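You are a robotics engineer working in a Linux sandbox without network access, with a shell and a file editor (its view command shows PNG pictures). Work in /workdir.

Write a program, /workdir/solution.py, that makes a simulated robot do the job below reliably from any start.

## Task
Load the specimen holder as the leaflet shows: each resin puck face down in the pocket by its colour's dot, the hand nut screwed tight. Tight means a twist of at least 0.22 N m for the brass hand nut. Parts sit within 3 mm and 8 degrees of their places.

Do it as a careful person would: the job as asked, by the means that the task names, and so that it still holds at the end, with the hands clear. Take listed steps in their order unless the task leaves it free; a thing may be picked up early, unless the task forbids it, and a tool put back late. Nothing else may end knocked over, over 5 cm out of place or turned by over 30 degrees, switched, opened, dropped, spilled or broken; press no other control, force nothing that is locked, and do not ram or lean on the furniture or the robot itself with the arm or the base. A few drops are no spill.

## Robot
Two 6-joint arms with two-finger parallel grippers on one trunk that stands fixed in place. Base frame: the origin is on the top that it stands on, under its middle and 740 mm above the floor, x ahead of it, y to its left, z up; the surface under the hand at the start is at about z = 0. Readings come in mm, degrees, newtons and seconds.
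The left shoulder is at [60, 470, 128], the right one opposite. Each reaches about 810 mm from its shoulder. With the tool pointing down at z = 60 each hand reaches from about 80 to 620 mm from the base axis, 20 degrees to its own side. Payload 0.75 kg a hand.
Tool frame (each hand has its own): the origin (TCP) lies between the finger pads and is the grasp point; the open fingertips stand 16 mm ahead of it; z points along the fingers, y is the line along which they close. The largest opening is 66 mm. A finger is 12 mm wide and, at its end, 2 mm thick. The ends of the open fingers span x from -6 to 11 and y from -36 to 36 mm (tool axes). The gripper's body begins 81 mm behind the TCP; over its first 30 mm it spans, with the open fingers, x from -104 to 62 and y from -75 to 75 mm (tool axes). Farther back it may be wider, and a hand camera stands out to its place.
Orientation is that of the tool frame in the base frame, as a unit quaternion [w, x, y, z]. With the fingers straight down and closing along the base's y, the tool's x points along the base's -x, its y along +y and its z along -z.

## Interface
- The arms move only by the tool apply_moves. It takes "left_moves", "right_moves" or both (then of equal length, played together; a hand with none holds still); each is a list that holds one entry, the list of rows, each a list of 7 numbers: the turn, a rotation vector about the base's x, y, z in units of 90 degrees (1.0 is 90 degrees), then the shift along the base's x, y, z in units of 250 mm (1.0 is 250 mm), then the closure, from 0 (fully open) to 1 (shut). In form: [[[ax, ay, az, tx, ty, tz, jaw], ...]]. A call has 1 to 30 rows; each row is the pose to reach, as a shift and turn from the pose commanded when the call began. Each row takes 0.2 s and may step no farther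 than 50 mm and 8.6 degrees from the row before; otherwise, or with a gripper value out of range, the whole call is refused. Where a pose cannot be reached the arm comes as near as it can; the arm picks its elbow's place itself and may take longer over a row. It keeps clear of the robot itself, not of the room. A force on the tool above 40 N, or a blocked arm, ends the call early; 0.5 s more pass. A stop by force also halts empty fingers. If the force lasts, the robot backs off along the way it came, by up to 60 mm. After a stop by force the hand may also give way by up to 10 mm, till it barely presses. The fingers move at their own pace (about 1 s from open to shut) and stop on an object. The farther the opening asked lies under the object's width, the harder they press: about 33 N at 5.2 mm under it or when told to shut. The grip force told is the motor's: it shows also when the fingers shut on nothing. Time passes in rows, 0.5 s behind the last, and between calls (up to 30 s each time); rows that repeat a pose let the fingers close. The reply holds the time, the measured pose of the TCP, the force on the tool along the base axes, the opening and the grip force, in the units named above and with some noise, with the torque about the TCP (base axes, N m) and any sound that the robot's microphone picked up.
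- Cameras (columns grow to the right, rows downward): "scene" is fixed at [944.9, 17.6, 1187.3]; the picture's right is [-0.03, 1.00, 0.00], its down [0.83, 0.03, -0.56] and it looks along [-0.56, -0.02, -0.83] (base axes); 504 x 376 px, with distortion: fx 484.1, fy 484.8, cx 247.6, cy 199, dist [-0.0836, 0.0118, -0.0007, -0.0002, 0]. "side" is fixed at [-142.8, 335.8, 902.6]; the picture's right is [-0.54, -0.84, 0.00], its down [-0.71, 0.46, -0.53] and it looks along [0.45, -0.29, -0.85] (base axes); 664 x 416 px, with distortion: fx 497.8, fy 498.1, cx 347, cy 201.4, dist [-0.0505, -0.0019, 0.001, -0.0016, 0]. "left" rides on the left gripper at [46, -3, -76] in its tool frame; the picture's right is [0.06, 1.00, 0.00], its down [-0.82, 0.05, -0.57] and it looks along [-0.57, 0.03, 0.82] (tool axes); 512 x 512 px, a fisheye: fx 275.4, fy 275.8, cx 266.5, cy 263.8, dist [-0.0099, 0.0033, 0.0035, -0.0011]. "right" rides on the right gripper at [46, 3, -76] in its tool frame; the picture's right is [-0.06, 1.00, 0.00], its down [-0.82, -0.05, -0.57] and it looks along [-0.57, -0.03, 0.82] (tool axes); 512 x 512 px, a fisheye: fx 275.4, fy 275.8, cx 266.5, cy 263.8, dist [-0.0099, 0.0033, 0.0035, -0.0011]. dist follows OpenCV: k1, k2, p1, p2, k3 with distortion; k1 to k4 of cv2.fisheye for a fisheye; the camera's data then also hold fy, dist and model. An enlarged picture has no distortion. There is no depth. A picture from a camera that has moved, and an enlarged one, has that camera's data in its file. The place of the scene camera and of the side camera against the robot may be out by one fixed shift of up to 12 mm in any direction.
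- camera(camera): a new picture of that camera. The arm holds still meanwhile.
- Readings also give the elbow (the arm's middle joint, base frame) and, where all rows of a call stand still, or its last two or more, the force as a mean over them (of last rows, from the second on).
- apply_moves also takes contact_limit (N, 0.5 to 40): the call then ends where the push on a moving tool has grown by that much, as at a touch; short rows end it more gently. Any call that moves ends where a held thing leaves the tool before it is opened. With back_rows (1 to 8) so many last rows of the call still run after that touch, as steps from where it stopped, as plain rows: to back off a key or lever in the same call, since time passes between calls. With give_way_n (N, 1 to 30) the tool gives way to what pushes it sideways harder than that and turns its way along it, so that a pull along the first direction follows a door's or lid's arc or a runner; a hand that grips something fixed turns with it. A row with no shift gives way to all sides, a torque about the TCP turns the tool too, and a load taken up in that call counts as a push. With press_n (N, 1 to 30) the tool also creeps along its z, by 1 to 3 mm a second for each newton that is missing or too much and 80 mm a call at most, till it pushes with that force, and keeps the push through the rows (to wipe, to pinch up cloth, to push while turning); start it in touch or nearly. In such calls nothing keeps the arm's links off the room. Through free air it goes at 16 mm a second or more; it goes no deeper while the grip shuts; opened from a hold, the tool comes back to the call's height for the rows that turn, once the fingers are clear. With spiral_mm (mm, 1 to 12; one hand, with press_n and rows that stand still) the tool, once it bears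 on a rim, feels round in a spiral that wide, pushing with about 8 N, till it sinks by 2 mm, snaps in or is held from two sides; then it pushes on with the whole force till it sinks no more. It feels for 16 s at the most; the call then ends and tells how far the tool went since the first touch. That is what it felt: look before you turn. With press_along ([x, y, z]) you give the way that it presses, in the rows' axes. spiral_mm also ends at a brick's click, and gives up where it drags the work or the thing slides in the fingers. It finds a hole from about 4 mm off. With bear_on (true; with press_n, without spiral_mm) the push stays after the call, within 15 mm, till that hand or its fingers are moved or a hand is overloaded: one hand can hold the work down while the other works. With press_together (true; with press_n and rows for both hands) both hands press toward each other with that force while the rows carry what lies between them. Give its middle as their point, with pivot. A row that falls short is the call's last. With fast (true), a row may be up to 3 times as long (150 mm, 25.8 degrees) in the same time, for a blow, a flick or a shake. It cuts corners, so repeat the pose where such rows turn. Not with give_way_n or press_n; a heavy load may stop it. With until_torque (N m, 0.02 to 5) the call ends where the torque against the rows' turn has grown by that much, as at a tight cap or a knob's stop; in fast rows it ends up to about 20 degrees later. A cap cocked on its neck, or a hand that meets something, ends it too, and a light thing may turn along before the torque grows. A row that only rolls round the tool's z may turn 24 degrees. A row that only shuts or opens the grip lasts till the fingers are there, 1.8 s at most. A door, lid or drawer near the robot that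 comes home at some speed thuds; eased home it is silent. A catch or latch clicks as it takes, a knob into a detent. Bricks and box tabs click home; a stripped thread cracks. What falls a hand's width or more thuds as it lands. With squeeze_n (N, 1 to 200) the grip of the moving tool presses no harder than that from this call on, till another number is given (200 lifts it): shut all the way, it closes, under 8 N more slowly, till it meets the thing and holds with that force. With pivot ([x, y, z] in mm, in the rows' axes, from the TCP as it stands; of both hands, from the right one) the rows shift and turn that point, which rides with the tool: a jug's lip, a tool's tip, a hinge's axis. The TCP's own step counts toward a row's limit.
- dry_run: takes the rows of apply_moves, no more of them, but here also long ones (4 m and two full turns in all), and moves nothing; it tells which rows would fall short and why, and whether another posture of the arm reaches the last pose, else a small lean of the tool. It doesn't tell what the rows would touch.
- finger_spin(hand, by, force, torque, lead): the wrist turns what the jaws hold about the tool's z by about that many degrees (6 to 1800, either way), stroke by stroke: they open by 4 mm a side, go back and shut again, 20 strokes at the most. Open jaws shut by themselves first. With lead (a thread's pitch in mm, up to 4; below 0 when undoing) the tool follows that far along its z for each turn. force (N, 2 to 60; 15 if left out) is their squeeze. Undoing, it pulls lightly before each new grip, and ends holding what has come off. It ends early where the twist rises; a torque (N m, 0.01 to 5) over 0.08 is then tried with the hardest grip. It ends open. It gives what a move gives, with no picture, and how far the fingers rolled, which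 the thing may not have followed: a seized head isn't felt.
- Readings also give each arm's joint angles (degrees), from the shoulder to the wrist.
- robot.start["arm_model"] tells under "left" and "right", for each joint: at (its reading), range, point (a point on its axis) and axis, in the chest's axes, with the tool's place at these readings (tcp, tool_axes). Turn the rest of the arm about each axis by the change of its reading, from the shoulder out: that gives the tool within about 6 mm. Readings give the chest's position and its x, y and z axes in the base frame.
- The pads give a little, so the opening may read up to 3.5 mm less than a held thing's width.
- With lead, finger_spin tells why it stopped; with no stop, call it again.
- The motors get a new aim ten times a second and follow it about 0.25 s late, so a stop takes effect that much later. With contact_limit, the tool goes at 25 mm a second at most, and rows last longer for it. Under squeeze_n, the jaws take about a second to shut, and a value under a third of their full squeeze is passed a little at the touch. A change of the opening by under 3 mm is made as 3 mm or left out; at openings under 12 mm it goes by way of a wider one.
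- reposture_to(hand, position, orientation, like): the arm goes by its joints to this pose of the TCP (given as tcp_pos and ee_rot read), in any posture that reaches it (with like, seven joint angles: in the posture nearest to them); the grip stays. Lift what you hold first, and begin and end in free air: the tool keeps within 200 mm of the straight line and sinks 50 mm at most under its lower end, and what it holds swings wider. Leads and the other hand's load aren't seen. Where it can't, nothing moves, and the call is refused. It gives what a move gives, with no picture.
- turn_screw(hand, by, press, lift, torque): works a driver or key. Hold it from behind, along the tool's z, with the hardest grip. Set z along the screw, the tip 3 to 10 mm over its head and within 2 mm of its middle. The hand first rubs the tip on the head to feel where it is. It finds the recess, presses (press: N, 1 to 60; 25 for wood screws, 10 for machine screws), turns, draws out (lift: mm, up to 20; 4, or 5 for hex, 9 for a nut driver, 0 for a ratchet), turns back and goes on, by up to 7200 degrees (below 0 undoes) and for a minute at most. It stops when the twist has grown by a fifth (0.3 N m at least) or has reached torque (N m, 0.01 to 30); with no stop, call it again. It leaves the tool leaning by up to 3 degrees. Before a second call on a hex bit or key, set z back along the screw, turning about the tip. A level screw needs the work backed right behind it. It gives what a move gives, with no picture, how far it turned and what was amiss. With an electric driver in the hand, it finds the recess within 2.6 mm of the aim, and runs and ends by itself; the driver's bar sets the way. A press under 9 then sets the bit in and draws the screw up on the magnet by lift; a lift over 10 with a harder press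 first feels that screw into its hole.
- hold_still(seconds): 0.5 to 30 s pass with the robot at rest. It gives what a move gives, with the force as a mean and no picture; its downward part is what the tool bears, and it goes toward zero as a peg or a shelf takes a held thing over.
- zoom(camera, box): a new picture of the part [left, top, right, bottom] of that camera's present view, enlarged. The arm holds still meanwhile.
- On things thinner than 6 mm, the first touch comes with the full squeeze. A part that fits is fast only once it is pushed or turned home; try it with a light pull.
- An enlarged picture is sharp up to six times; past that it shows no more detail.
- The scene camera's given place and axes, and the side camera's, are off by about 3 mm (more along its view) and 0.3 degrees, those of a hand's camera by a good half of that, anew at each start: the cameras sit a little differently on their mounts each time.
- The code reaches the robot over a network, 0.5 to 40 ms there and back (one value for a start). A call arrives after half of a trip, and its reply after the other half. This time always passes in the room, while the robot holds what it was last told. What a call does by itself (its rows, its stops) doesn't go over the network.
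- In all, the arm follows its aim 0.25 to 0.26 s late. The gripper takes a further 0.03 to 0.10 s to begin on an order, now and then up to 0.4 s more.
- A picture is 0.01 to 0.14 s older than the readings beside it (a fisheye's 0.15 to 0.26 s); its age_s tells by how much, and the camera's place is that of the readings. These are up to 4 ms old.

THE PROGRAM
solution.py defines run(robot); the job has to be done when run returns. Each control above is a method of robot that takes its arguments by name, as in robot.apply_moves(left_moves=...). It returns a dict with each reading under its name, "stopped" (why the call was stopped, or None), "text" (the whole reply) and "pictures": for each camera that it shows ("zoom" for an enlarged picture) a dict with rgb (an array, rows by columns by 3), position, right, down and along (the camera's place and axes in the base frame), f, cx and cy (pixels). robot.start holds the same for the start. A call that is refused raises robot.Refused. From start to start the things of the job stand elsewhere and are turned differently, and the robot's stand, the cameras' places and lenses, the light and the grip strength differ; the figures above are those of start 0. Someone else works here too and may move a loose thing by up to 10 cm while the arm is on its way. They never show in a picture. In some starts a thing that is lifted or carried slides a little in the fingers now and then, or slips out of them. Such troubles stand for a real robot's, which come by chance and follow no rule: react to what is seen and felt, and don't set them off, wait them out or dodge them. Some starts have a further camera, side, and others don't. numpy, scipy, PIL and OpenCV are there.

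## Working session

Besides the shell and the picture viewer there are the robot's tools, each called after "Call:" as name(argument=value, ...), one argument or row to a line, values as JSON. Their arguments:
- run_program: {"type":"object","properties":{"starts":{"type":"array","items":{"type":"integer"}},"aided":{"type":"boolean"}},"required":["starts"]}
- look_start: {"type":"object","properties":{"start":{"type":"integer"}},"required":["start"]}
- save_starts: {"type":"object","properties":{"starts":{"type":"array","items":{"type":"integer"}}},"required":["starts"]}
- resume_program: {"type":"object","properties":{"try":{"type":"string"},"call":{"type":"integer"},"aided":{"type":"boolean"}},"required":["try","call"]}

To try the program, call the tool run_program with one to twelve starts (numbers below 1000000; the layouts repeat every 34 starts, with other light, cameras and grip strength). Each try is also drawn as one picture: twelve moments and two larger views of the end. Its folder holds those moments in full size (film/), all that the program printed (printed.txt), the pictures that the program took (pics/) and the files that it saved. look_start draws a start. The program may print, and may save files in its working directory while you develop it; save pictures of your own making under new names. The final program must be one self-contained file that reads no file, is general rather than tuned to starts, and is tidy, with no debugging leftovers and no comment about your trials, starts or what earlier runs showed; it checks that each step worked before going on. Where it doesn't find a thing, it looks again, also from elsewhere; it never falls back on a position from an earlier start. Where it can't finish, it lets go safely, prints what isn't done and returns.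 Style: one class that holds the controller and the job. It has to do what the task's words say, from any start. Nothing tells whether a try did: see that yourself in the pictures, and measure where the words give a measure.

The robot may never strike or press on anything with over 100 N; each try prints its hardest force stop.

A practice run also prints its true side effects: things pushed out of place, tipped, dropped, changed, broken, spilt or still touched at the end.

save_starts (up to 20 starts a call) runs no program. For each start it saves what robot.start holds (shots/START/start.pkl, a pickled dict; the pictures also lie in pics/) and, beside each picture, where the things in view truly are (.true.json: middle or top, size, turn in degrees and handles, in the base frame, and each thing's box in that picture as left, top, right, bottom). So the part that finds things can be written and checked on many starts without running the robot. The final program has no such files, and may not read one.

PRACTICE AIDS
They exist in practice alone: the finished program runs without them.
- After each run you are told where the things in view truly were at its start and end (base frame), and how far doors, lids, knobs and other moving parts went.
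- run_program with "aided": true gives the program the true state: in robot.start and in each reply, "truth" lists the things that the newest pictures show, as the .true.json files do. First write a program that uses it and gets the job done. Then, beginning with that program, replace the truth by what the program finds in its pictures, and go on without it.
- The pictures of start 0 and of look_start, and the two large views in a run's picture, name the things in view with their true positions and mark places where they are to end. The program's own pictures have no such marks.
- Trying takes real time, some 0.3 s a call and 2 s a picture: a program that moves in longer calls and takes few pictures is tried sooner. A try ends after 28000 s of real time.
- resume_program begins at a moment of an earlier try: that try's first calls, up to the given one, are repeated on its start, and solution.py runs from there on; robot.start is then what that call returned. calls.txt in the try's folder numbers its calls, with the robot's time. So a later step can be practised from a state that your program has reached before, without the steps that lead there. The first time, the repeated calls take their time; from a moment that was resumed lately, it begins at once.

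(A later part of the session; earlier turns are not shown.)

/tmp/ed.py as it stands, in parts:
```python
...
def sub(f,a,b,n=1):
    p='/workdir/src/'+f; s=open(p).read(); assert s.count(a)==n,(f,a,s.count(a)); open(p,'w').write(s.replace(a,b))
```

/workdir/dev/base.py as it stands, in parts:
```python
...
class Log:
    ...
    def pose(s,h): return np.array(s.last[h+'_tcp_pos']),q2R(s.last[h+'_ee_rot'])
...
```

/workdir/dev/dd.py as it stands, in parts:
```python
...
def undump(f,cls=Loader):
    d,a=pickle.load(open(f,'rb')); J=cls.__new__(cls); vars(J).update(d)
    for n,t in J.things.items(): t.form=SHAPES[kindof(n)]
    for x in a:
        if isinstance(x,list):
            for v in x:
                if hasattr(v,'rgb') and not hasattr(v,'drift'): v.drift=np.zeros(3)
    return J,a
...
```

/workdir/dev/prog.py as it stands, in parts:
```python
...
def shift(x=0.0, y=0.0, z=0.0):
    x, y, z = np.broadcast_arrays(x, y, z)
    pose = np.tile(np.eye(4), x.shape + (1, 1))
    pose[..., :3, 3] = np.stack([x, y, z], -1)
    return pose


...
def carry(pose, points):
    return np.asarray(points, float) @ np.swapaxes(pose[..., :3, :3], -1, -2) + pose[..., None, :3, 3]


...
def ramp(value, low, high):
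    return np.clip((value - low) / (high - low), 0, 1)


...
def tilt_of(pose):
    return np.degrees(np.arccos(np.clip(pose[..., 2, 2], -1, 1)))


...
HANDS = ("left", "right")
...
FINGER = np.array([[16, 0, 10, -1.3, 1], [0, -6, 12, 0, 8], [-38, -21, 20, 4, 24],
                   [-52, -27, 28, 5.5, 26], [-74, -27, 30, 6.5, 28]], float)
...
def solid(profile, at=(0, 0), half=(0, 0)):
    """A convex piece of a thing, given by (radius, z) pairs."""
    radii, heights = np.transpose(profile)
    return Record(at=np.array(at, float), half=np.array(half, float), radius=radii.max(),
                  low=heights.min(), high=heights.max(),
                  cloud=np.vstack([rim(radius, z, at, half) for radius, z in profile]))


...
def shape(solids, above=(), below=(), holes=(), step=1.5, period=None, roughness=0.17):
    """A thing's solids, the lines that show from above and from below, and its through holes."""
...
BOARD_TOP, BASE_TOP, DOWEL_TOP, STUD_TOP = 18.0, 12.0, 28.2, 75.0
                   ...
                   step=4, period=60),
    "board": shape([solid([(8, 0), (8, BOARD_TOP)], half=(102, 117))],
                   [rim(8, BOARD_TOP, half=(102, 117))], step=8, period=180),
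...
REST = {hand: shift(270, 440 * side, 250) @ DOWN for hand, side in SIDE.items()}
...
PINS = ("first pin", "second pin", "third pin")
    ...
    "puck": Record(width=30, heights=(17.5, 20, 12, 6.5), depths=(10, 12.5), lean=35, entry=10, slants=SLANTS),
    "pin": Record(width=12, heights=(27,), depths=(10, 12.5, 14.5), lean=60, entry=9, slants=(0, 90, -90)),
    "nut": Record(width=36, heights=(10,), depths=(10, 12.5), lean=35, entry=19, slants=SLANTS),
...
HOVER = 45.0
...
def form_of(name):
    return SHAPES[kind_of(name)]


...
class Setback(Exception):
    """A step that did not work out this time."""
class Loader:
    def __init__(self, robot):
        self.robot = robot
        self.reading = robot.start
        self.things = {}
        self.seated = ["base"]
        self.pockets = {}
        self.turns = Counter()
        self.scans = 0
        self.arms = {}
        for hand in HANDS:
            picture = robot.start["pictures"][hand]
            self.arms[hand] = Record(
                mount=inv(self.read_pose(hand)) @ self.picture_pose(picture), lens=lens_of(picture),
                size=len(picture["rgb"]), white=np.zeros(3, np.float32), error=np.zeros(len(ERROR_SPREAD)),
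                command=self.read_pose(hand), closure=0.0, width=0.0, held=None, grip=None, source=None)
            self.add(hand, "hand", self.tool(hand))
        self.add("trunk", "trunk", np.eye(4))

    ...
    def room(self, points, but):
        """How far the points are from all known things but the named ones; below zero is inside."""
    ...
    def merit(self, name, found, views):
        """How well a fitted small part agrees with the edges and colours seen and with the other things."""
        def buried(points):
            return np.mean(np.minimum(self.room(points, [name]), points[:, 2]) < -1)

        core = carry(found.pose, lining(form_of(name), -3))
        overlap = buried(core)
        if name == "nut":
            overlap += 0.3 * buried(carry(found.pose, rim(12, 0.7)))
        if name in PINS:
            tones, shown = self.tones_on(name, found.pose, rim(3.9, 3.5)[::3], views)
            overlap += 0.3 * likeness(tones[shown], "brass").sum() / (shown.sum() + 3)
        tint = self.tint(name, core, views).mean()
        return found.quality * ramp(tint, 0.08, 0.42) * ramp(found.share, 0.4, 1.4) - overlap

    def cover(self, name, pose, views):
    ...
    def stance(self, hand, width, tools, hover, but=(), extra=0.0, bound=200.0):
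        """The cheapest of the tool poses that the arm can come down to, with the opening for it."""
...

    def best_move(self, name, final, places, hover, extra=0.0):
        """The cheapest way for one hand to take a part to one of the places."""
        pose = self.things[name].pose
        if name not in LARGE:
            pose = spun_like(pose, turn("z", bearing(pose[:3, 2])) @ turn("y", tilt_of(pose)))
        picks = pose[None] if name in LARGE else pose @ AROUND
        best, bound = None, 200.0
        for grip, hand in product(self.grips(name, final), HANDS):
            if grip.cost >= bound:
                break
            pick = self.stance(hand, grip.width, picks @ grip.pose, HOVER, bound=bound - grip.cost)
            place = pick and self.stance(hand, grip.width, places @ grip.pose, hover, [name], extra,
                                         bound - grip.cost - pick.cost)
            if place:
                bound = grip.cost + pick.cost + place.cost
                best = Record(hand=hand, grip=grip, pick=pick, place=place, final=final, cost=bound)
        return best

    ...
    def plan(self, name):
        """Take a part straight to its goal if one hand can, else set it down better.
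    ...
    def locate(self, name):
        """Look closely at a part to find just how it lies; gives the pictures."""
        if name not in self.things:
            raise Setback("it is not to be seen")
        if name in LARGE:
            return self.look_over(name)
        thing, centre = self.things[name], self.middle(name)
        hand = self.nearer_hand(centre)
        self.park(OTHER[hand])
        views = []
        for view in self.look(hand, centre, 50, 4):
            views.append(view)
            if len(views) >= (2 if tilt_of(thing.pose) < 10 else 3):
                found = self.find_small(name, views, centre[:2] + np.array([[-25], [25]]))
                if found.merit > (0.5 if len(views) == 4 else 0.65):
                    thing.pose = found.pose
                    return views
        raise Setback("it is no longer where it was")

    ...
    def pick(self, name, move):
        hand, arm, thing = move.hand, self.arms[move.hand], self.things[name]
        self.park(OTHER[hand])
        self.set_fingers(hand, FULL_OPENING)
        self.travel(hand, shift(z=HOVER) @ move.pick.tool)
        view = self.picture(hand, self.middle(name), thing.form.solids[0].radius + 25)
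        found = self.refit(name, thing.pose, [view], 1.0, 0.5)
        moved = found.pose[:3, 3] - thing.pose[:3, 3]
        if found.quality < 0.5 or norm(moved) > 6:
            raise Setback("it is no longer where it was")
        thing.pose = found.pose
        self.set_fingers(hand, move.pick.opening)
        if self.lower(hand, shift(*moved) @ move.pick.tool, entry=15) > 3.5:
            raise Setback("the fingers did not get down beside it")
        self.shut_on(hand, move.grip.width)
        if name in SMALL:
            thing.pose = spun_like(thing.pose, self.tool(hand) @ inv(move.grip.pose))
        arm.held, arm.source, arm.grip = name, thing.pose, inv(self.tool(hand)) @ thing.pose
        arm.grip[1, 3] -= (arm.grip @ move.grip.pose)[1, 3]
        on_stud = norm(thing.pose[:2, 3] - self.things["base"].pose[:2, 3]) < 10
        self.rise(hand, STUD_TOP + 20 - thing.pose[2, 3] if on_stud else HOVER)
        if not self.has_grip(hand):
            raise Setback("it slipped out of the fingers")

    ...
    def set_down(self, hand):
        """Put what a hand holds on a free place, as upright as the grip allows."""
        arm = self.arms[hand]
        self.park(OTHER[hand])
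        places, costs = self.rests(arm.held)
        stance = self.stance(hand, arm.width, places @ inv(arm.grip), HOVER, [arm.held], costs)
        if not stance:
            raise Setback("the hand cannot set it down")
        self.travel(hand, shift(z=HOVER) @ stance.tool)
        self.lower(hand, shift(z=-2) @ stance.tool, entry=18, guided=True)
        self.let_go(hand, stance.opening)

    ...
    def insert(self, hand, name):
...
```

```bash
cd /workdir; cat src/f_motion.py; cat dev/wrap.py; cat dev/t24.py dev/t25.py dev/t26.py; cat dev/t20.py
```

```text
    # -------------------------------------------------------------- moving

    def call(self, control, **arguments):
        try:
            reply = getattr(self.robot, control)(**arguments)
        except self.robot.Refused as refusal:
            raise Setback(f"{control} was refused: {refusal}") from None
        if "left_tcp_pos" in reply:
            self.reading = reply
            for hand, arm in self.arms.items():
                self.things[hand].pose = self.tool(hand)
                if arm.held:
                    self.things[arm.held].pose = self.things[hand].pose @ arm.grip
        return reply

    def resync(self, hand):
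        """Command the pose that the hand has, so that its command is known."""
        joints = self.joints(hand)
        command = forward(hand, joints - friction_lag(joints).mean(0))
        x, y, z, w = Rotation.from_matrix(command[:3, :3]).as_quat().tolist()
        self.call("reposture_to", hand=hand, position=command[:3, 3].tolist(), orientation=[w, x, y, z],
                  like=list(self.reading[hand + "_joint angles"]))
        self.arms[hand].command = command

    def rows(self, hand, poses):
        arm = self.arms[hand]
        turns = Rotation.from_matrix(poses[:, :3, :3] @ arm.command[:3, :3].T).as_rotvec(degrees=True)
        shifts = poses[:, :3, 3] - arm.command[:3, 3]
        return {hand + "_moves": [np.column_stack([turns / 90, shifts / 250,
                                                   np.full(len(poses), arm.closure)]).tolist()]}

    def send(self, hand, commands, **limits):
        """Play joint commands. A move that is stopped or falls short raises Setback."""
        arm = self.arms[hand]
        commands = np.vstack([inverse(hand, arm.command), commands])
        for _ in range(6):
            poses = forward(hand, commands)
            steps = to_twist(inv(poses[:-1]) @ poses[1:])
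            long = np.flatnonzero((norm(steps[:, :3], axis=1) > 48) | (norm(steps[:, 3:], axis=1) > 8.3))
            if not len(long):
                break
            commands = np.insert(commands, long + 1, (commands[long] + commands[long + 1]) / 2, axis=0)
        for batch in np.array_split(poses[1:], (len(poses) + 28) // 30):
            reply = self.call("apply_moves", **self.rows(hand, batch), **limits)
            arm.command = batch[-1]
            trouble = reply["stopped"] or next((key for key in reply if "out of reach" in key), None)
            if trouble:
                arm.command = self.read_pose(hand)
                self.resync(hand)
                raise Setback(f"the {hand} hand stopped: {trouble}")

    def follow(self, hand, path):
        """Lead the joints along a path, commanding ahead of each by what its friction holds back."""
        before = np.vstack([self.joints(hand)] * 2 + [path])[:-2]
        sense = np.clip((path - before) / 0.03, -1, 1)
        rising, falling = np.moveaxis(friction_lag(path), 1, 0)
        commands = path - rising * (1 + sense) / 2 - falling * (1 - sense) / 2
        self.send(hand, np.vstack([commands, commands[-1]]))

    def crowding(self, hand, tools, opening, but=(), wish=3.0):
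        """For each tool pose, a cost that grows where the hand and its load have less room than wished."""
        arm = self.arms[hand]
        points = hand_points(round(opening))
        need = 1 + 0.06 * (FINGER[0, 0] - points[:, 2])
        if arm.held and wish > 10:
            load = carry(arm.grip, self.things[arm.held].form.cloud[::6])
            points, need = np.vstack([points, load]), np.r_[need, np.ones(len(load))]
        points = carry(tools, points)
        slack = np.minimum(self.room(points, (hand, arm.held, *but)), points[..., 2]) - need
        return (0.06 * (2 + need) * ramp(slack / (wish + 1.5 * need), 1, 0) ** 2).sum(-1) + 1000 * (slack.min(-1) < 0)

    def travel(self, hand, target):
        """Swing the arm to a tool pose, in an arc that is high enough to clear everything."""
        start, end = self.joints(hand), self.joints_for(hand, target)

        def arc(hop, count):
            share = shares(count)[:, None]
            return start + (end - start) * eased(share) - np.sin(np.pi * share) * [0, hop, 0, 0, 0, 0]

        opening, length = self.reading[hand + "_opening"], ramp(abs(end - start).max(), 0, 15)
        hop = min((1, 4, 8, 14, 22), key=lambda hop: hop / 4 + length * self.crowding(
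            hand, self.true_pose(hand, arc(hop, 20)), opening, wish=35).sum())
        poses = forward(hand, np.vstack([start, arc(hop, 20)]))
        steps = to_twist(inv(poses[:-1]) @ poses[1:])
        pace = np.maximum(norm(steps[:, :3], axis=1) / 40, norm(steps[:, 3:], axis=1) / 8).max()
        self.follow(hand, arc(hop, int(20 * pace) + 3))

    def rise(self, hand, height):
        """Go straight up by the height, or as far as the arm reaches."""
        path = self.joints_for(hand, shift(z=height * eased(shares(int(height / 9) + 2))) @ self.tool(hand))
        within = path[:, 2] > 24
        if within.any():
            self.follow(hand, path[within])

    def miss(self, hand, target):
        """The twist, in the base's axes, that takes the fingertips to where the target pose has them."""
        tips = shift(z=FINGER[0, 0] + 6 * bool(self.arms[hand].held))
        now, target = self.tool(hand) @ tips, target @ tips
        turning = Rotation.from_matrix(target[:3, :3] @ now[:3, :3].T).as_rotvec(degrees=True)
        return np.r_[target[:3, 3] - now[:3, 3], turning]

    def nudge(self, hand, twist):
        """Move the command by a twist about the fingertips, in the base's axes."""
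        now = self.tool(hand)
        tips = carry(now, [[0, 0, FINGER[0, 0]]])[0]
        step = self.joints_for(hand, twisted(np.eye(4), twist, tips) @ now) - self.joints(hand)
        count = int(norm(twist[:3]) / 6) + 1
        self.send(hand, inverse(hand, self.arms[hand].command) + step * shares(count)[:, None])

    def lower(self, hand, target, entry=0.0, guided=False):
        """Go straight down to the target, lining up before coming within the entry height of it.

        A guided tool is left to its guide below that height. The hand never backs up on the way,
        which keeps its joints on one side of their friction. Gives the height at which the tool
        ended, which is above zero where something held it up.
        """
        miss = self.miss(hand, target)
        if -miss[2] > entry + 24:
            heights = -miss[2] + (miss[2] + entry + 18) * shares(int(-miss[2] - entry) // 8 + 1)
            self.follow(hand, self.joints_for(hand, shift(z=heights) @ target))
            miss = self.miss(hand, target)
        touched = np.inf
        for _ in range(70):
            height = -miss[2]
            push = self.reading[hand + "_force"][2] * (height < entry + 12)
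            if push > CONTACT and (touched - height < 0.6 or push > 2 * CONTACT):
                self.nudge(hand, np.array([0, 0, 6, 0, 0, 0]))
                return height
            if height < 1:
                break
            inside = height < entry - 1.5
            drop = min(0.6 * height + 0.4, 5 if inside else 3 if norm(miss[:2]) < 0.9 or height > entry + 9 else 1)
            drop, touched = (1.5, height) if push > CONTACT else (drop, np.inf)
            gain = 0.0 if guided and inside else 0.5
            self.nudge(hand, np.r_[gain * deadened(miss[:2], 0.35), -drop, 0.3 * deadened(miss[3:], 0.6)])
            miss = self.miss(hand, target)
        return -miss[2]

    def roll(self, hand, angle, pace, **limits):
        """Turn only the last joint, to the angle at so many degrees a row; tells what stopped it."""
        arm = self.arms[hand]
        by = angle - inverse(hand, arm.command)[5]
        rows = np.outer(by * shares(int(abs(by) / pace) + 1), np.r_[arm.command[:3, 2] / 90, 0, 0, 0, 0])
        rows[:, 6] = arm.closure
        stopped = self.call("apply_moves", **{hand + "_moves": [rows.tolist()]}, **limits)["stopped"]
        arm.command = self.read_pose(hand) if stopped else arm.command @ turn("z", by)
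        return stopped

    def set_fingers(self, hand, opening):
        """Open the fingers to so many mm, or with 0 shut them; gives the opening reached."""
        arm = self.arms[hand]
        closure = float(np.clip(1 - opening / FULL_OPENING, 0, 1))
        if closure != arm.closure:
            arm.closure = closure
            self.send(hand, [inverse(hand, arm.command)] * 3)
        return self.reading[hand + "_opening"]

    def park(self, hand):
        if norm(self.miss(hand, REST[hand])[:3]) > 40:
            self.travel(hand, REST[hand])

    # -------------------------------------------------------------- looking

    def picture(self, hand, centre=(0, 0, 0), radius=np.inf):
        """A picture of a ball in the room by the hand's camera, enlarged unless the ball is large."""
        lens, size = self.arms[hand].lens, self.arms[hand].size
        seen = carry(inv(self.tool(hand) @ self.camera_seat(hand)), [centre])[0]
        half = max(lens.focal[0] * np.arctan(radius / norm(seen)), size / 12)
        if half > 0.36 * size:
            return self.make_view(hand, self.call("camera", camera=hand)["pictures"][hand])
        middle = np.clip(to_pixels(lens, seen), half, size - half)
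        box = [int(value) for value in np.r_[middle - half, middle + half]]
        return self.make_view(hand, self.call("zoom", camera=hand, box=box)["pictures"]["zoom"])

    def look(self, hand, centre, radius, count=2, aim=CLOSE):
        """Yield pictures of a ball in the room from directions that differ."""
        if not self.arms[hand].held:
            self.set_fingers(hand, FULL_OPENING)
        leans = np.array([turn("y", -ahead) @ turn("x", aside) for ahead in (-12, 0, 12, 27) for aside in (-25, 0, 25)])
        tools = (shift(*centre) @ AROUND[:, None] @ leans @ DOWN @ shift(*-aim)).reshape(-1, 4, 4)
        rays = unit((tools @ self.arms[hand].mount)[:, :3, 3] - centre)
        joints = self.joints_for(hand, tools)
        cost = strain(hand, joints) + ((rays[:, 2] - 0.74) / 0.08) ** 2 + (lean_of(tools) / 25) ** 2
        likely = cost < 25
        cost[likely] += self.crowding(hand, tools[likely], FULL_OPENING, wish=30)
        for _ in range(count):
            best = np.argmin(cost + abs(joints - self.joints(hand)).max(1) / 40)
            if cost[best] > 500 or not likely[best]:
                break
            self.travel(hand, tools[best])
            yield self.picture(hand, centre, radius)
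            cost += 25 * ramp(rays @ rays[best], 0.55, 1)

    def scan(self):
        """Wide pictures of the bench by both hands, each time from somewhat other places."""
        swing = 30 * np.sin(2 * self.scans)
        self.scans += 1
        views = []
        for hand, side in SIDE.items():
            self.park(OTHER[hand])
            self.set_fingers(hand, FULL_OPENING)
            for x, y, z, yaw, ahead, aside in SURVEY:
                tool = (shift(x - abs(swing), side * (y + swing), z + abs(swing)) @ turn("z", side * (yaw + swing))
                        @ turn("y", -ahead) @ turn("x", side * aside) @ DOWN)
                if np.isfinite(strain(hand, self.joints_for(hand, tool))):
                    self.travel(hand, tool)
                    views.append(self.picture(hand))
            self.park(hand)
        return views
import os; os.environ['OMP_NUM_THREADS']='1'; os.environ['OPENBLAS_NUM_THREADS']='1'
import sys,pickle,time,traceback,copy; sys.path[:0]=['/workdir/dev','/workdir/tools']
from prog import *
cv2.setNumThreads(1)
np.set_printoptions(precision=1,suppress=True,linewidth=170)
INJECT=int(os.environ.get('INJECT',0))
try: START=int(os.getcwd().split('start')[-1].split('_')[0])
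except Exception: START=0
def kindof(n): return 'hand' if n in HANDS else kind_of(n)
def edge_px(J,n,form,pose,v):
    eye=J.eye(v); seen=inv(eye)@pose; e=edges_of(form,inv(seen)[:3,3]); px,_=project_edges(v,seen,e)
    return px[is_clear(v,px)&~J.hidden(carry(pose,e[:,:3]),eye[:3,3],(n,v.hand,'trunk'))]
def px_of(J,v,P): return to_pixels(v,carry(inv(J.eye(v)),P))
def overlay(J,v,scale=1,names=None,extra=()):
    im=cv2.resize(v.rgb[...,::-1],None,fx=scale,fy=scale,interpolation=cv2.INTER_CUBIC)
    for c in cv2.findContours(v.clear,cv2.RETR_LIST,cv2.CHAIN_APPROX_SIMPLE)[0]: cv2.polylines(im,[(c*scale).astype(int)],True,(0,120,0))
    for n,f,p in [(n,t.form,t.pose) for n,t in J.things.items() if kindof(n) not in('hand','trunk','leaflet') and (names is None or n in names)]+list(extra):
        if True:
            for u in (edge_px(J,n,f,p,v)+.5)*scale-.5: cv2.circle(im,(int(round(u[0])),int(round(u[1]))),1,(255,0,255),-1)
    return im
class Logged(Loader):
    def __init__(s,robot,limit=2400):
        import faulthandler; s.wd=open('watchdog.txt','w'); faulthandler.dump_traceback_later(limit,exit=True,file=s.wd)
        s.logf=open('log.stream','wb'); pickle.dump(('start',{},robot.start),s.logf); s.n=0; s.txt=open('dbg.txt','w',buffering=1); s.tr=s.last=None; s.drop_in=None; s.dropping=False; s.drops={}
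        if INJECT:
            g=np.random.default_rng(START+INJECT); names=[g.choice(['disc','plate','plate']),g.choice(PINS),*g.choice(PUCKS,2,replace=False)]+['nut']*(g.random()<.6)
            s.drops={str(n):int(4+g.exponential(7)) for n in names} if INJECT<3 else {'plate':int(g.integers(14,20)),**({str(g.choice(PINS)):int(g.integers(13,19))} if g.random()<.5 else {})}; print('drops',s.drops,file=s.txt)
        super().__init__(robot)
    def rows(s,hand,poses):
        r=super().rows(hand,poses); arm=s.arms[hand]
        if arm.held in s.drops and s.tr is None:
            R=r[hand+'_moves'][0]; k=s.drops[arm.held]
            if k<len(R):
                del s.drops[arm.held]; R[:]=(R+[list(R[-1]) for _ in range(4)])[:min(k+4,30)]
                for row in R[k:]: row[6]=1-(HANDLING[kind_of(arm.held)].width+14)/66
                s.dropping=hand
            else: s.drops[arm.held]-=len(R)
        return r
    def call(s,c,**kw):
        s.n+=1
        try: r=super().call(c,**kw)
        except Exception as e: s.say('REFUSED',c,e); raise
        pickle.dump((c,kw,r),s.logf); s.logf.flush()
        if s.dropping:
            h,s.dropping=s.dropping,False; s.call('apply_moves',**{h+'_moves':[[[0,0,0,0,0,0,kw[h+'_moves'][0][-1][6]]]*2]}); r=s.call('apply_moves',**{h+'_moves':[[[0,0,0,0,0,0,1]]*3]}); r['stopped']='INJECTED drop at %s'%s.tool(h)[:3,3]
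        if r.get('stopped') and 'until_torque' not in kw: s.say('STOPPED',c,r['stopped'])
        for k in r:
            if 'sound' in k or 'heard' in k: s.say('SOUND',k,r[k])
        return r
    def say(s,*a): print('[%d t%.0f cpu%.0f]'%(s.n,s.reading['time'],time.process_time()),*a,file=s.txt)
    def state(s):
        d={k:v for k,v in vars(s).items() if k not in('robot','logf','wd','txt','tr','reading','fits','last')}
        d['things']={n:Record(**{**vars(t),'form':None}) for n,t in s.things.items()}
        d['reading']={k:v for k,v in s.reading.items() if k not in('pictures','arm_model')}
        return d
    def save(s,tag=''):
        os.makedirs('st',exist_ok=True); pickle.dump(s.state(),open('st/%04d%s.pkl'%(s.n,tag),'wb'))
    def restore(s,f):
        d=pickle.load(open(f,'rb')); vars(s).update(d)
        for n,t in s.things.items(): t.form=SHAPES[kindof(n)]
    def picture(s,*a,**k):
        v=super().picture(*a,**k); v.n=s.n; return v
    def draw(s,name,pose,views,tag):
        os.makedirs('ov',exist_ok=True)
        for v in views: cv2.imwrite('ov/%04d_%s_%s.jpg'%(v.n,name.replace(' ',''),tag),overlay(s,v,names=[],extra=[(name,SHAPES[kind_of(name)],pose)]))
    def dump(s,tag,*a):
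        os.makedirs('st',exist_ok=True); pickle.dump((s.state(),a),open('st/%04d_%s.pkl'%(s.n,tag),'wb'))
    def survey(s):
        super().survey(); s.say('survey',*[s.arms[h].error for h in HANDS])
        for n in LARGE: t=s.things[n]; s.say('   ',n,t.pose[:3,3],'yaw %.0f'%yaw_of(t.pose))
        s.save()
    def work_on(s,name):
        s.say('== work_on',name); s.save(); return super().work_on(name)
    def track(s,name,views):
        old=s.things[name].pose.copy(); s.last=None; s.fits=[]; ok=super().track(name,views); f=max(s.fits,key=lambda f:f.quality); s.fits=None
        s.say('track',name,ok,'q%.2f sh%.2f'%(f.quality,f.share),to_twist(inv(old)@f.pose)); (len(views)<5 and (f.quality<.65 or name not in s.seated)) and s.draw(name,f.pose,views,'track'); return ok
    def fit(s,*a,**k):
        s.last=super().fit(*a,**k)
        if getattr(s,'fits',None) is not None: s.fits.append(s.last)
        return s.last
    def refit(s,name,pose,views,*a):
        if getattr(s,'quiet',0): return super().refit(name,pose,views,*a)
        s.dump('refit',name,pose,views,*a); f=super().refit(name,pose,views,*a); s.last=None
        s.say('refit',name,'q%.2f sh%.2f'%(f.quality,f.share),f.pose[:3,3]-pose[:3,3],to_twist(inv(pose)@f.pose)[3:],'T%.1f'%tilt_of(f.pose)); (f.quality<.7 or name in LARGE) and s.draw(name,f.pose,views,'refit'); return f
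    def fit_held(s,hand,views):
        name=s.arms[hand].held; old=s.things[name].pose; s.dump('held',hand,views); s.quiet=True
        try: f=super().fit_held(hand,views)
        finally: s.quiet=False
        s.say('held',name,'q%.2f'%f.quality,f.pose[:3,3]-old[:3,3],to_twist(inv(old)@f.pose)[3:],'T%.1f'%tilt_of(f.pose),getattr(f,'drifts',np.zeros(0)).ravel() if name in LARGE else ''); (f.quality<.7 or name in LARGE) and s.draw(name,f.pose,views,'held'); return f
    def find_small(s,name,views,area):
        close=len(views)<5
        if close: s.dump('exam',name,views,area)
        f=super().find_small(name,views,area); s.last=None
        if hasattr(f,'pose'):
            c=carry(f.pose,[form_of(name).middle])[0]
            s.say('find',name,'n%d m%.2f q%.2f'%(len(views),f.merit,f.quality),c-area.mean(0).tolist().__add__([s.middle(name)[2]]) if close else c,'T%.0f'%tilt_of(f.pose),'face %.1f'%s.face_evidence(name,f.pose,s.facing(views,c)) if name in PUCKS else '')
            if close: s.draw(name,f.pose,views,'exam')
        else: s.say('find',name,'nothing')
        return f
    def find_large(s,name,views,area):
        s.dump('large',name,views,area); ok=super().find_large(name,views,area); s.say('find_large',name,ok,s.things[name].pose[:3,3],'T%.1f'%tilt_of(s.things[name].pose)); return ok
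    def find_loose_things(s,views):
        s.dump('loose',views); super().find_loose_things(views)
    def recover(s,name,again):
        s.say('SETBACK',name,sys.exc_info()[1])
        try: super().recover(name,again)
        except Setback as e: s.say('SETBACK in recover',e); raise
    def roll(s,hand,angle,pace,**k):
        st=super().roll(hand,angle,pace,**k); r=s.reading
        if pace<20: s.say('roll','J6 %.0f'%s.joints(hand)[5],s.tool(hand)[:3,3],'Mz',r[hand+'_wrist_torque'][2],r[hand+'_opening'],'STOP' if st else '')
        return st
    def height_in_place(s,name,views,*a):
        h=super().height_in_place(name,views,*a)
        if s.last is not False and norm(s.things[name].pose[:2,3]-s.things['base'].pose[:2,3])<80: s.say('in place',name,'%.1f'%h)
        return h
    def plan(s,name):
        m=super().plan(name); L=lambda T:'%.0f(%+.0f)'%(lean_of(T),-np.degrees(np.arcsin(T[2,0])))
        s.say('plan',m.hand,'final' if m.final else 'rest %s'%m.place.tool[:3,3],'cost %.1f (%.1f %.1f)'%(m.cost,m.pick.cost,m.place.cost),'lean',L(m.pick.tool),L(m.place.tool),'open',m.pick.opening,m.place.opening); return m
    def nudge(s,hand,tw):
        super().nudge(hand,tw)
        if s.tr is not None: s.tr[1].append(np.r_[s.miss(hand,s.tr[0]),tw[2],s.reading[hand+'_force']])
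    def lower(s,hand,target,*a,**k):
        s.tr=(target,[np.r_[s.miss(hand,target),0,s.reading[hand+'_force']]])
        try: h=super().lower(hand,target,*a,**k)
        finally:
            tr=np.array(s.tr[1]); s.tr=None; open('lower.txt','a').write('[%d] %s %s %s\n%s\n'%(s.n,hand,a,k,tr))
        s.say('lower',a,k,'n%d'%len(tr),'end %.1f'%h,tr[-1][:6]); return h
    def set_fingers(s,hand,o):
        r=super().set_fingers(hand,o)
        if o==0: s.say('shut',r,s.reading[hand+'_gripper_force'])
        return r
def resumed(robot,files,cls=Logged,limit=2400):
    for f in files:
        d=pickle.load(open(f,'rb'))
        if abs(d['reading']['time']-robot.start['time'])<3 and norm(np.subtract(d['reading']['right_tcp_pos'],robot.start['right_tcp_pos']))<5:
            first=pickle.load(open(f.split('/st/')[0]+'/log.stream','rb'))[2]
            J=cls(Record(start=first),limit); J.robot=robot; J.restore(f)
            if 'left_tcp_pos' in robot.start: J.reading=robot.start
            J.say('resumed',f); return J
    raise RuntimeError('no state')

def main(J):
    try: J.load()
    except Exception: J.say(traceback.format_exc())
    try: J.finish()
    except Exception: J.say(traceback.format_exc())
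    J.say('END',[n for st in STAGES for n in st if n not in J.seated])
from dd import *
J,a=undump('../runs/024_start101/st/0419_refit.pkl')
for n in ('left board','right board','base','leaflet','first pin','second pin','third pin'): print(n,J.things[n].pose[:3,3],'%.1f'%yaw_of(J.things[n].pose),J.things[n].pose[:3,2])
for h in HANDS: J.things[h].pose=REST[h]
m=J.plan('first pin'); t=m.pick.tool; print(t, m.grip.width,m.pick.opening)
P=hand_points(19); W=carry(t,P); need=1+0.06*(16-P[:,2])
for n,x in J.things.items():
    d=distance(x.form,carry(inv(x.pose),W)); k=(d-need).argmin(); 
    if d[k]<40: print(n,'%.1f'%d[k],P[k],W[k])
from dd import *
d=pickle.load(open('../runs/024_start78/st/0532.pkl','rb')); J=Loader.__new__(Loader); vars(J).update(d)
for n,t in J.things.items(): t.form=SHAPES[kindof(n)]
arm=J.arms['left']; print(arm.held,arm.grip)
places,costs=J.rests(arm.held)
for lift in (0,2,4,6,10):
    st=J.stance('left',arm.width,shift(z=lift)@places@inv(arm.grip),HOVER,[arm.held],costs); print(lift,st and (st.cost,tilt_of(places[st.index]),lean_of(st.tool)))
from dd import *
J,(views,)=undump('../runs/024_start70/st/0641_loose.pkl')
name='nut'; p=J.things[name].pose
J.find_boards(views); J.find_leaflet(views); print(J.things['leaflet'].pose[:3,3])
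f=J.examine(name,[p],views); core=carry(f.pose,lining(form_of(name),-3)); V=J.facing(views,p[:3,3])
print(f.merit,f.quality,f.share,len(V),J.tint(name,core,V).mean())
for v in V:
    t,s=J.plan_view(v,core,0.45); print(v.hand,np.median(t[s],axis=0),bearing(np.median(t[s],axis=0)[1:]),likeness(t[s],'brass').mean())
del J.things[name]
print(J.seeds(name,views,BENCH))
for poses in J.guesses(name,views,BENCH):
    f=J.examine(name,poses,views); print(poses[0][:3,3],f.merit)
cv2.imwrite('../v/m.png',np.hstack([crop(J,v,p,form_of(name),40,260) for v in V]))
from dd import *
import sys
def last(run,tag): return sorted(glob.glob('../runs/%s/st/*_%s.pkl'%(run,tag)))[-1]
for f,name in((last('018_start53','exam'),'nut'),(last('018_start58','refit'),'second pin'),(last('018_start59','refit'),'first pin'),(last('018_start64','refit'),'first pin'),('../runs/017_start32/st/0098_refit.pkl','green puck'),('../runs/017_start0/st/0245_refit.pkl','yellow puck')):
  J,a=undump(f); th=J.things[name]
  for h in HANDS: J.things[h].pose=REST[h]
  for it in range(5):
    t=time.time(); m=J.plan(name); arm=J.arms[m.hand]; tool=m.pick.tool
    print(name,J.middle(name),'T%.0f H%.0f'%(tilt_of(th.pose),bearing(th.pose[:3,2])),m.hand,m.final,'w',m.grip.width,'cost %.1f'%m.cost,'lean %.0f %.0f'%(lean_of(tool),lean_of(m.place.tool)),'%.1fs'%(time.time()-t))
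    if m.final: break
    th.pose=spun_like(th.pose,tool@inv(m.grip.pose)); arm.held,arm.source,arm.grip=name,th.pose,inv(tool)@th.pose
    places,costs=J.rests(name); st=J.stance(m.hand,m.grip.width,places@inv(arm.grip),HOVER,[name],costs); print('   set down %.1f T%.0f'%(st.cost,tilt_of(places[st.index])))
    th.pose=places[st.index]; arm.held=None
    if tilt_of(th.pose)<30: th.pose=levelled(th.pose,18*(th.pose[2,3]>17))
  print()
```

```bash
cd /workdir; cp -r src v/src_run24; cat > /tmp/e1.py <<'EOF'
import sys; sys.path.insert(0,'/tmp')
from ed import sub
sub('b_shapes.py','''    "board": shape([solid([(8, 0), (8, BOARD_TOP)], half=(102, 117))],''','''    "board": shape([solid([(2, 0), (2, BOARD_TOP)], half=(108, 123))],''')
sub('d_class.py','''heights=(27,), depths=(10, 12.5, 14.5), lean=60''','''heights=(27, 17), depths=(10, 12.5, 14.5), lean=60''')
sub('d_class.py','''        self.turns = Counter()
''','''        self.turns = Counter()
        self.blocked = []
''')
sub('g_plan.py','''    def best_move(self, name, final, places, hover, extra=0.0):''','''    def reluctance(self, tools):
        """A cost for tool poses that have the fingertips where they have been held up before."""
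        tips = shift(z=FINGER[0, 0])
        return sum(100 * (norm((tools @ tips - blocked @ tips)[:, :3, 3], axis=1) < 6)
                   * (abs(tools[:, :3, 1] @ blocked[:3, 1]) > 0.9) for blocked in self.blocked)

    def best_move(self, name, final, places, hover, extra=0.0):''')
sub('g_plan.py','''            pick = self.stance(hand, grip.width, picks @ grip.pose, HOVER, bound=bound - grip.cost)
''','''            tools = picks @ grip.pose
            pick = self.stance(hand, grip.width, tools, HOVER, (), self.reluctance(tools), bound - grip.cost)
''')
sub('h_job.py','''entry=15) > 3.5:
''','''entry=15) > 3.5:
            self.blocked.append(move.pick.tool)
''')
sub('h_job.py','''        stance = self.stance(hand, arm.width, places @ inv(arm.grip), HOVER, [arm.held], costs)
        if not stance:
            raise Setback("the hand cannot set it down")
''','''        for lift in (0, 3, 6):
            if stance := self.stance(hand, arm.width, shift(z=lift) @ places @ inv(arm.grip), HOVER, [arm.held], costs):
                break
        else:
            raise Setback("the hand cannot set it down")
''')
sub('h_job.py','''centre[:2] + np.array([[-25], [25]])''','''centre[:2] + np.array([[-40], [40]])''')
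sub('e_gind.py','''        tint = self.tint(name, core, views).mean()
        return found.quality * ramp(tint, 0.08, 0.42) * ramp(found.share, 0.4, 1.4) - overlap
''','''        cloud = carry(found.pose, form_of(name).cloud[::4])
        afloat = ramp(min(self.room(cloud, [name, "leaflet", *HANDS]).min(), cloud[:, 2].min()), 9, 18)
        tint = self.tint(name, core, views).mean()
        return found.quality * ramp(tint, 0.08, 0.42) * ramp(found.share, 0.4, 1.4) - overlap - 0.4 * afloat
''')
EOF
python3 /tmp/e1.py; python3 tools/build.py; awk 'length>120' dev/prog.py; cat dev/dd.py; cat tools/mkdev.py
```

```text
from off import *
import glob
def undump(f,cls=Loader):
    d,a=pickle.load(open(f,'rb')); J=cls.__new__(cls); vars(J).update(d)
    for n,t in J.things.items(): t.form=SHAPES[kindof(n)]
    for x in a:
        if isinstance(x,list):
            for v in x:
                if hasattr(v,'rgb') and not hasattr(v,'drift'): v.drift=np.zeros(3)
    return J,a
def crop(J,v,pose,form,rad,size=400,lines=()):
    c=carry(pose,[form.middle])[0]; px=px_of(J,v,[c])[0]; s=v.focal[0]/norm(J.eye(v)[:3,3]-c); k=size/(2*rad*s)
    M=np.array([[k,0,size/2-k*px[0]],[0,k,size/2-k*px[1]]]); im=cv2.warpAffine(v.rgb[...,::-1],M,(size,size),flags=cv2.INTER_CUBIC)
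    o=inv(inv(J.eye(v))@pose)[:3,3]; P=px_of(J,v,carry(pose,edges_of(form,o)[:,:3]))
    for u in P@M[:,:2].T+M[:,2]: cv2.circle(im,(int(u[0]*16),int(u[1]*16)),14,(255,0,255),-1,cv2.LINE_AA,4)
    return im
import subprocess,sys
subprocess.run([sys.executable,'/workdir/tools/build.py'],check=True)
p=open('/workdir/dev/prog.py').read(); w=open('/workdir/dev/wrap.py').read().split('\n')
head=w[0]+'\n'
w='\n'.join(['import sys,pickle,time,traceback,copy']+w[3:])
w=w.replace("INJECT=int(os.environ.get('INJECT',0))",'INJECT=%d'%(int(sys.argv[1]) if len(sys.argv)>1 else 0))
open('/workdir/solution.py','w').write(head+p+'\n'+w+'\ndef run(robot):\n    main(Logged(robot, 5500))\n')
```

```bash
cd /workdir/dev; sed -i "s/^    for n,t in J.things.items(): t.form=SHAPES\[kindof(n)\]$/    J.blocked=getattr(J,'blocked',[])\n&/" dd.py; cat > t27.py <<'EOF'
from dd import *
import sys
n=0
for f in sorted(glob.glob('../runs/024_start*/st/*_exam.pkl')+glob.glob('../runs/019_start*/st/*_exam.pkl'))[int(sys.argv[1])::2]:
    J,(name,views,area)=undump(f)
    if name not in PINS: continue
    for h in HANDS: J.things[h].pose=REST[h]
    t=time.time()
    try: m=J.plan(name)
    except Setback as e: print(f[8:],name,e); continue
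    seat=m.grip.pose@shift(4,0,0); 
    # height where the tool axis meets the part's axis
    o,d=seat[:3,3],seat[:3,2]; k=-(o[0]*d[0]+o[1]*d[1])/max(d[0]**2+d[1]**2,1e-9); h=o[2]+k*d[2] if abs(d[2])<.999 else o[2]-10
    print(f[8:],name,'T%.0f'%tilt_of(J.things[name].pose),m.final,'w',m.grip.width,'h%.0f'%h,'cost %.1f'%m.cost,'%.1fs'%(time.time()-t))
EOF
(timeout 400 python3 t27.py 0 > /tmp/o0 2>&1 &  timeout 400 python3 t27.py 1 > /tmp/o1 2>&1; wait); cat /tmp/o0 /tmp/o1 | awk '{print $4,$5,$7,$8}' | sed 's/^T[0-9] /up /; s/^T[0-9]* /lying /' | sort | uniq -c; grep -h "h1[0-9]" /tmp/o0 /tmp/o1 | head -30
```

```text
     12 lying False 12 h17
      1 lying False 12 h27
     10 lying False 40.0 h20
      1 lying True 12 h17
     20 lying True 12 h27
     73 up True 12 h27
024_start101/st/0417_exam.pkl first pin T96 False w 12 h17 cost 65.2 3.5s
024_start101/st/0515_exam.pkl first pin T90 False w 12 h17 cost 64.9 3.6s
024_start101/st/0611_exam.pkl first pin T90 False w 12 h17 cost 64.9 3.7s
024_start101/st/0719_exam.pkl first pin T90 False w 12 h17 cost 65.0 3.5s
024_start101/st/0825_exam.pkl first pin T90 False w 12 h17 cost 65.3 3.5s
024_start101/st/0928_exam.pkl first pin T90 False w 12 h17 cost 65.1 3.5s
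024_start70/st/0423_exam.pkl second pin T92 False w 12 h17 cost 125.9 3.6s
024_start101/st/0354_exam.pkl third pin T91 True w 12 h17 cost 14.8 0.5s
024_start101/st/0668_exam.pkl first pin T90 False w 12 h17 cost 64.9 3.5s
024_start101/st/0770_exam.pkl first pin T90 False w 12 h17 cost 64.9 3.6s
024_start101/st/0877_exam.pkl first pin T90 False w 12 h17 cost 64.9 3.6s
024_start101/st/0970_exam.pkl first pin T90 False w 12 h17 cost 64.9 3.5s
024_start74/st/0659_exam.pkl second pin T91 False w 12 h17 cost 7.9 3.7s
```

```bash
cd /workdir/dev; cat > t28.py <<'EOF'
from dd import *
J,a=undump('../runs/024_start101/st/0419_refit.pkl')
for h in HANDS: J.things[h].pose=REST[h]
print(J.things['first pin'].pose[:3,3],J.things['first pin'].pose[:3,2])
for k in range(6):
    try: m=J.plan('first pin')
    except Setback as e: print(e); break
    t=m.pick.tool; print(m.hand,m.final,m.grip.width,'%.1f'%m.cost,(t@shift(z=16))[:3,3],t[:3,1],t[:3,2],m.pick.opening)
    J.blocked.append(t)
EOF
timeout 300 python3 t28.py; sed -i 's/^for n,t in J.things.items(): t.form=SHAPES\[kindof(n)\]/J.blocked=[]\n&/' t25.py;  timeout 250 python3 t26.py
```

```text
[451.85 370.07   6.38] [ 0.27 -0.96  0.  ]
left False 12 64.9 [457.51 349.72   5.31] [ 0.96  0.27 -0.  ] [ 0.02 -0.09 -1.  ] 23.0
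left False 12 65.2 [455.37 357.4    4.58] [-0.96 -0.27  0.  ] [ 0.02 -0.09 -1.  ] 30.0
left False 40.0 70.3 [453.35 349.72   4.95] [ 0.27 -0.96  0.  ] [ 0. -0. -1.] 58.0
left False 40.0 71.3 [461.06 351.87   4.95] [-0.27  0.96 -0.  ] [ 0. -0. -1.] 58.0
left False 12 164.9 [457.51 349.72   5.31] [ 0.96  0.27 -0.  ] [ 0.02 -0.09 -1.  ] 23.0
left False 12 165.2 [455.37 357.4    4.58] [-0.96 -0.27  0.  ] [ 0.02 -0.09 -1.  ] 30.0
[490. -64.   0.]
0.1191505002018786 0.4256087565357773 2.0 2 0.17518406
right [ 0.16 -0.01  0.26] 91.93798 0.2076766329400028
right [ 0.2  -0.01  0.09] 99.09364 0.15145067837504134
[array([517.,  -5.,  72.]), array([ 511., -212.,   72.]), array([334., -77.,  48.]), array([ 346., -407.,   36.]), array([226., -62.,  36.]), array([ 358., -425.,   26.])]
[521.  -7.  62.] 0.03552952515867536
[ 519. -220.   60.] -0.1097246248345774
[334. -73.  28.] 0.2125471362784946
[ 354. -415.   20.] 0.39440119457838624
[218. -58.  28.] 0.19114660861267244
[ 358. -423.    8.] -0.05056356903691084
[ 357.9 -422.1   18. ] 0.1117803506508652
```

```bash
cd /workdir/dev; timeout 400 python3 t20.py; grep -n "third pin" ../runs/024_start92/dbg.txt | head -30
```

```text
nut [ 386.95 -107.7    24.99] T93 H-12 right False w 16.0 cost 67.4 lean 3 0 2.1s
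   set down 62.2 T90
nut [ 320.   -180.     36.06] T90 H-30 right False w 36 cost 4.9 lean 40 38 2.0s
   set down 2.9 T12
nut [ 301.8  -178.96   28.  ] T0 H0 right True w 36 cost 0.8 lean 5 5 0.1s

second pin [ 278.92 -202.95   24.13] T90 H-135 right False w 12 cost 64.5 lean 0 0 4.3s
   set down 62.6 T90
second pin [ 280.   -200.     23.99] T90 H-90 right True w 12 cost 13.2 lean 40 50 0.4s

first pin [ 260.02 -238.44   23.72] T90 H-135 right False w 12 cost 65.0 lean 5 5 3.6s
   set down 63.0 T90
first pin [ 260.   -240.     23.99] T90 H-75 right True w 12 cost 13.2 lean 40 50 0.4s

first pin [ 239.44 -201.36   24.1 ] T90 H-120 right False w 12 cost 64.7 lean 0 0 3.8s
   set down 62.8 T90
first pin [ 240.   -200.     23.99] T90 H-75 right True w 12 cost 13.2 lean 40 50 0.4s

green puck [147.74 325.95  12.09] T180 H-170 left False w 30 cost 75.0 lean 35 55 3.0s
   set down 73.2 T90
green puck [320.   200.    32.97] T90 H-105 left True w 30 cost 13.3 lean 55 35 0.3s

yellow puck [211.1   67.93  12.41] T180 H-170 right False w 30 cost 70.1 lean 35 55 5.0s
   set down 67.2 T90
yellow puck [ 440.   -440.     14.97] T90 H60 right False w 30 cost 4.4 lean 35 55 3.6s
   set down 3.3 T0
yellow puck [ 440. -460.   12.] T0 H0 right True w 30 cost 0.6 lean 0 0 0.1s

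11:[37 t68 cpu29] find third pin n16 m0.92 q0.92 [462.4 280.1  32.2] T1 
134:[443 t643 cpu51] == work_on third pin
135:[447 t652 cpu54] find third pin n2 m0.40 q0.40 [ 33.8   1.  -24.6] T92 
136:[449 t661 cpu56] find third pin n3 m0.55 q0.62 [ 31.9   1.2 -25.5] T90 
137:[452 t675 cpu58] find third pin n4 m0.57 q0.57 [ 31.1   0.9 -25.8] T90 
139:[455 t685 cpu58] refit third pin q0.53 sh1.00 [-0.   0.7 -0.7] [-0.1 -0.  -0. ] T90.0
142:[473 t709 cpu59] held third pin q0.38 [-1.2 -1.3  0.6] [ 0.3 -0.4 -0. ] T0.2 
143:[473 t709 cpu59] SETBACK third pin it does not sit in the fingers as it should
144:[473 t709 cpu59] == work_on third pin
145:[475 t710 cpu59] held third pin q0.39 [-0.1 -1.2 -0.4] [ 0.8 -0.3 -0. ] T0.7 
146:[475 t710 cpu59] SETBACK third pin it does not sit in the fingers as it should
191:[664 t994 cpu74] == work_on third pin
192:[669 t1009 cpu75] find third pin n2 m0.86 q0.91 [-1.4 -0.6  1.7] T0 
194:[671 t1014 cpu75] refit third pin q0.91 sh1.00 [0.1 0.4 0. ] [0. 0. 0.] T0.2
197:[687 t1033 cpu75] held third pin q0.89 [-0.4 -0.6  0.1] [ 0.1 -0.1 -0. ] T0.3 
200:[695 t1040 cpu75] held third pin q0.90 [ 0.2  0.2 -0.5] [ 0.1 -0.3 -0. ] T0.5 
204:[708 t1052 cpu76] refit third pin q0.97 sh0.88 [-0.4  0.5 -0.7] [ 0.  -0.1  0. ] T0.1
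205:[708 t1052 cpu76] in place third pin -0.7
233:[712 t1060 cpu77] refit third pin q0.95 sh1.61 [ 0.4 -0.6  0.2] [ 0.3 -0.1 -0. ] T0.5
234:[712 t1060 cpu77] in place third pin 0.2
279:[813 t1245 cpu108] refit third pin q0.94 sh1.23 [-0.6  0.1 -0.5] [-0.2  0.1  0. ] T0.3
280:[813 t1245 cpu108] in place third pin -0.5
```

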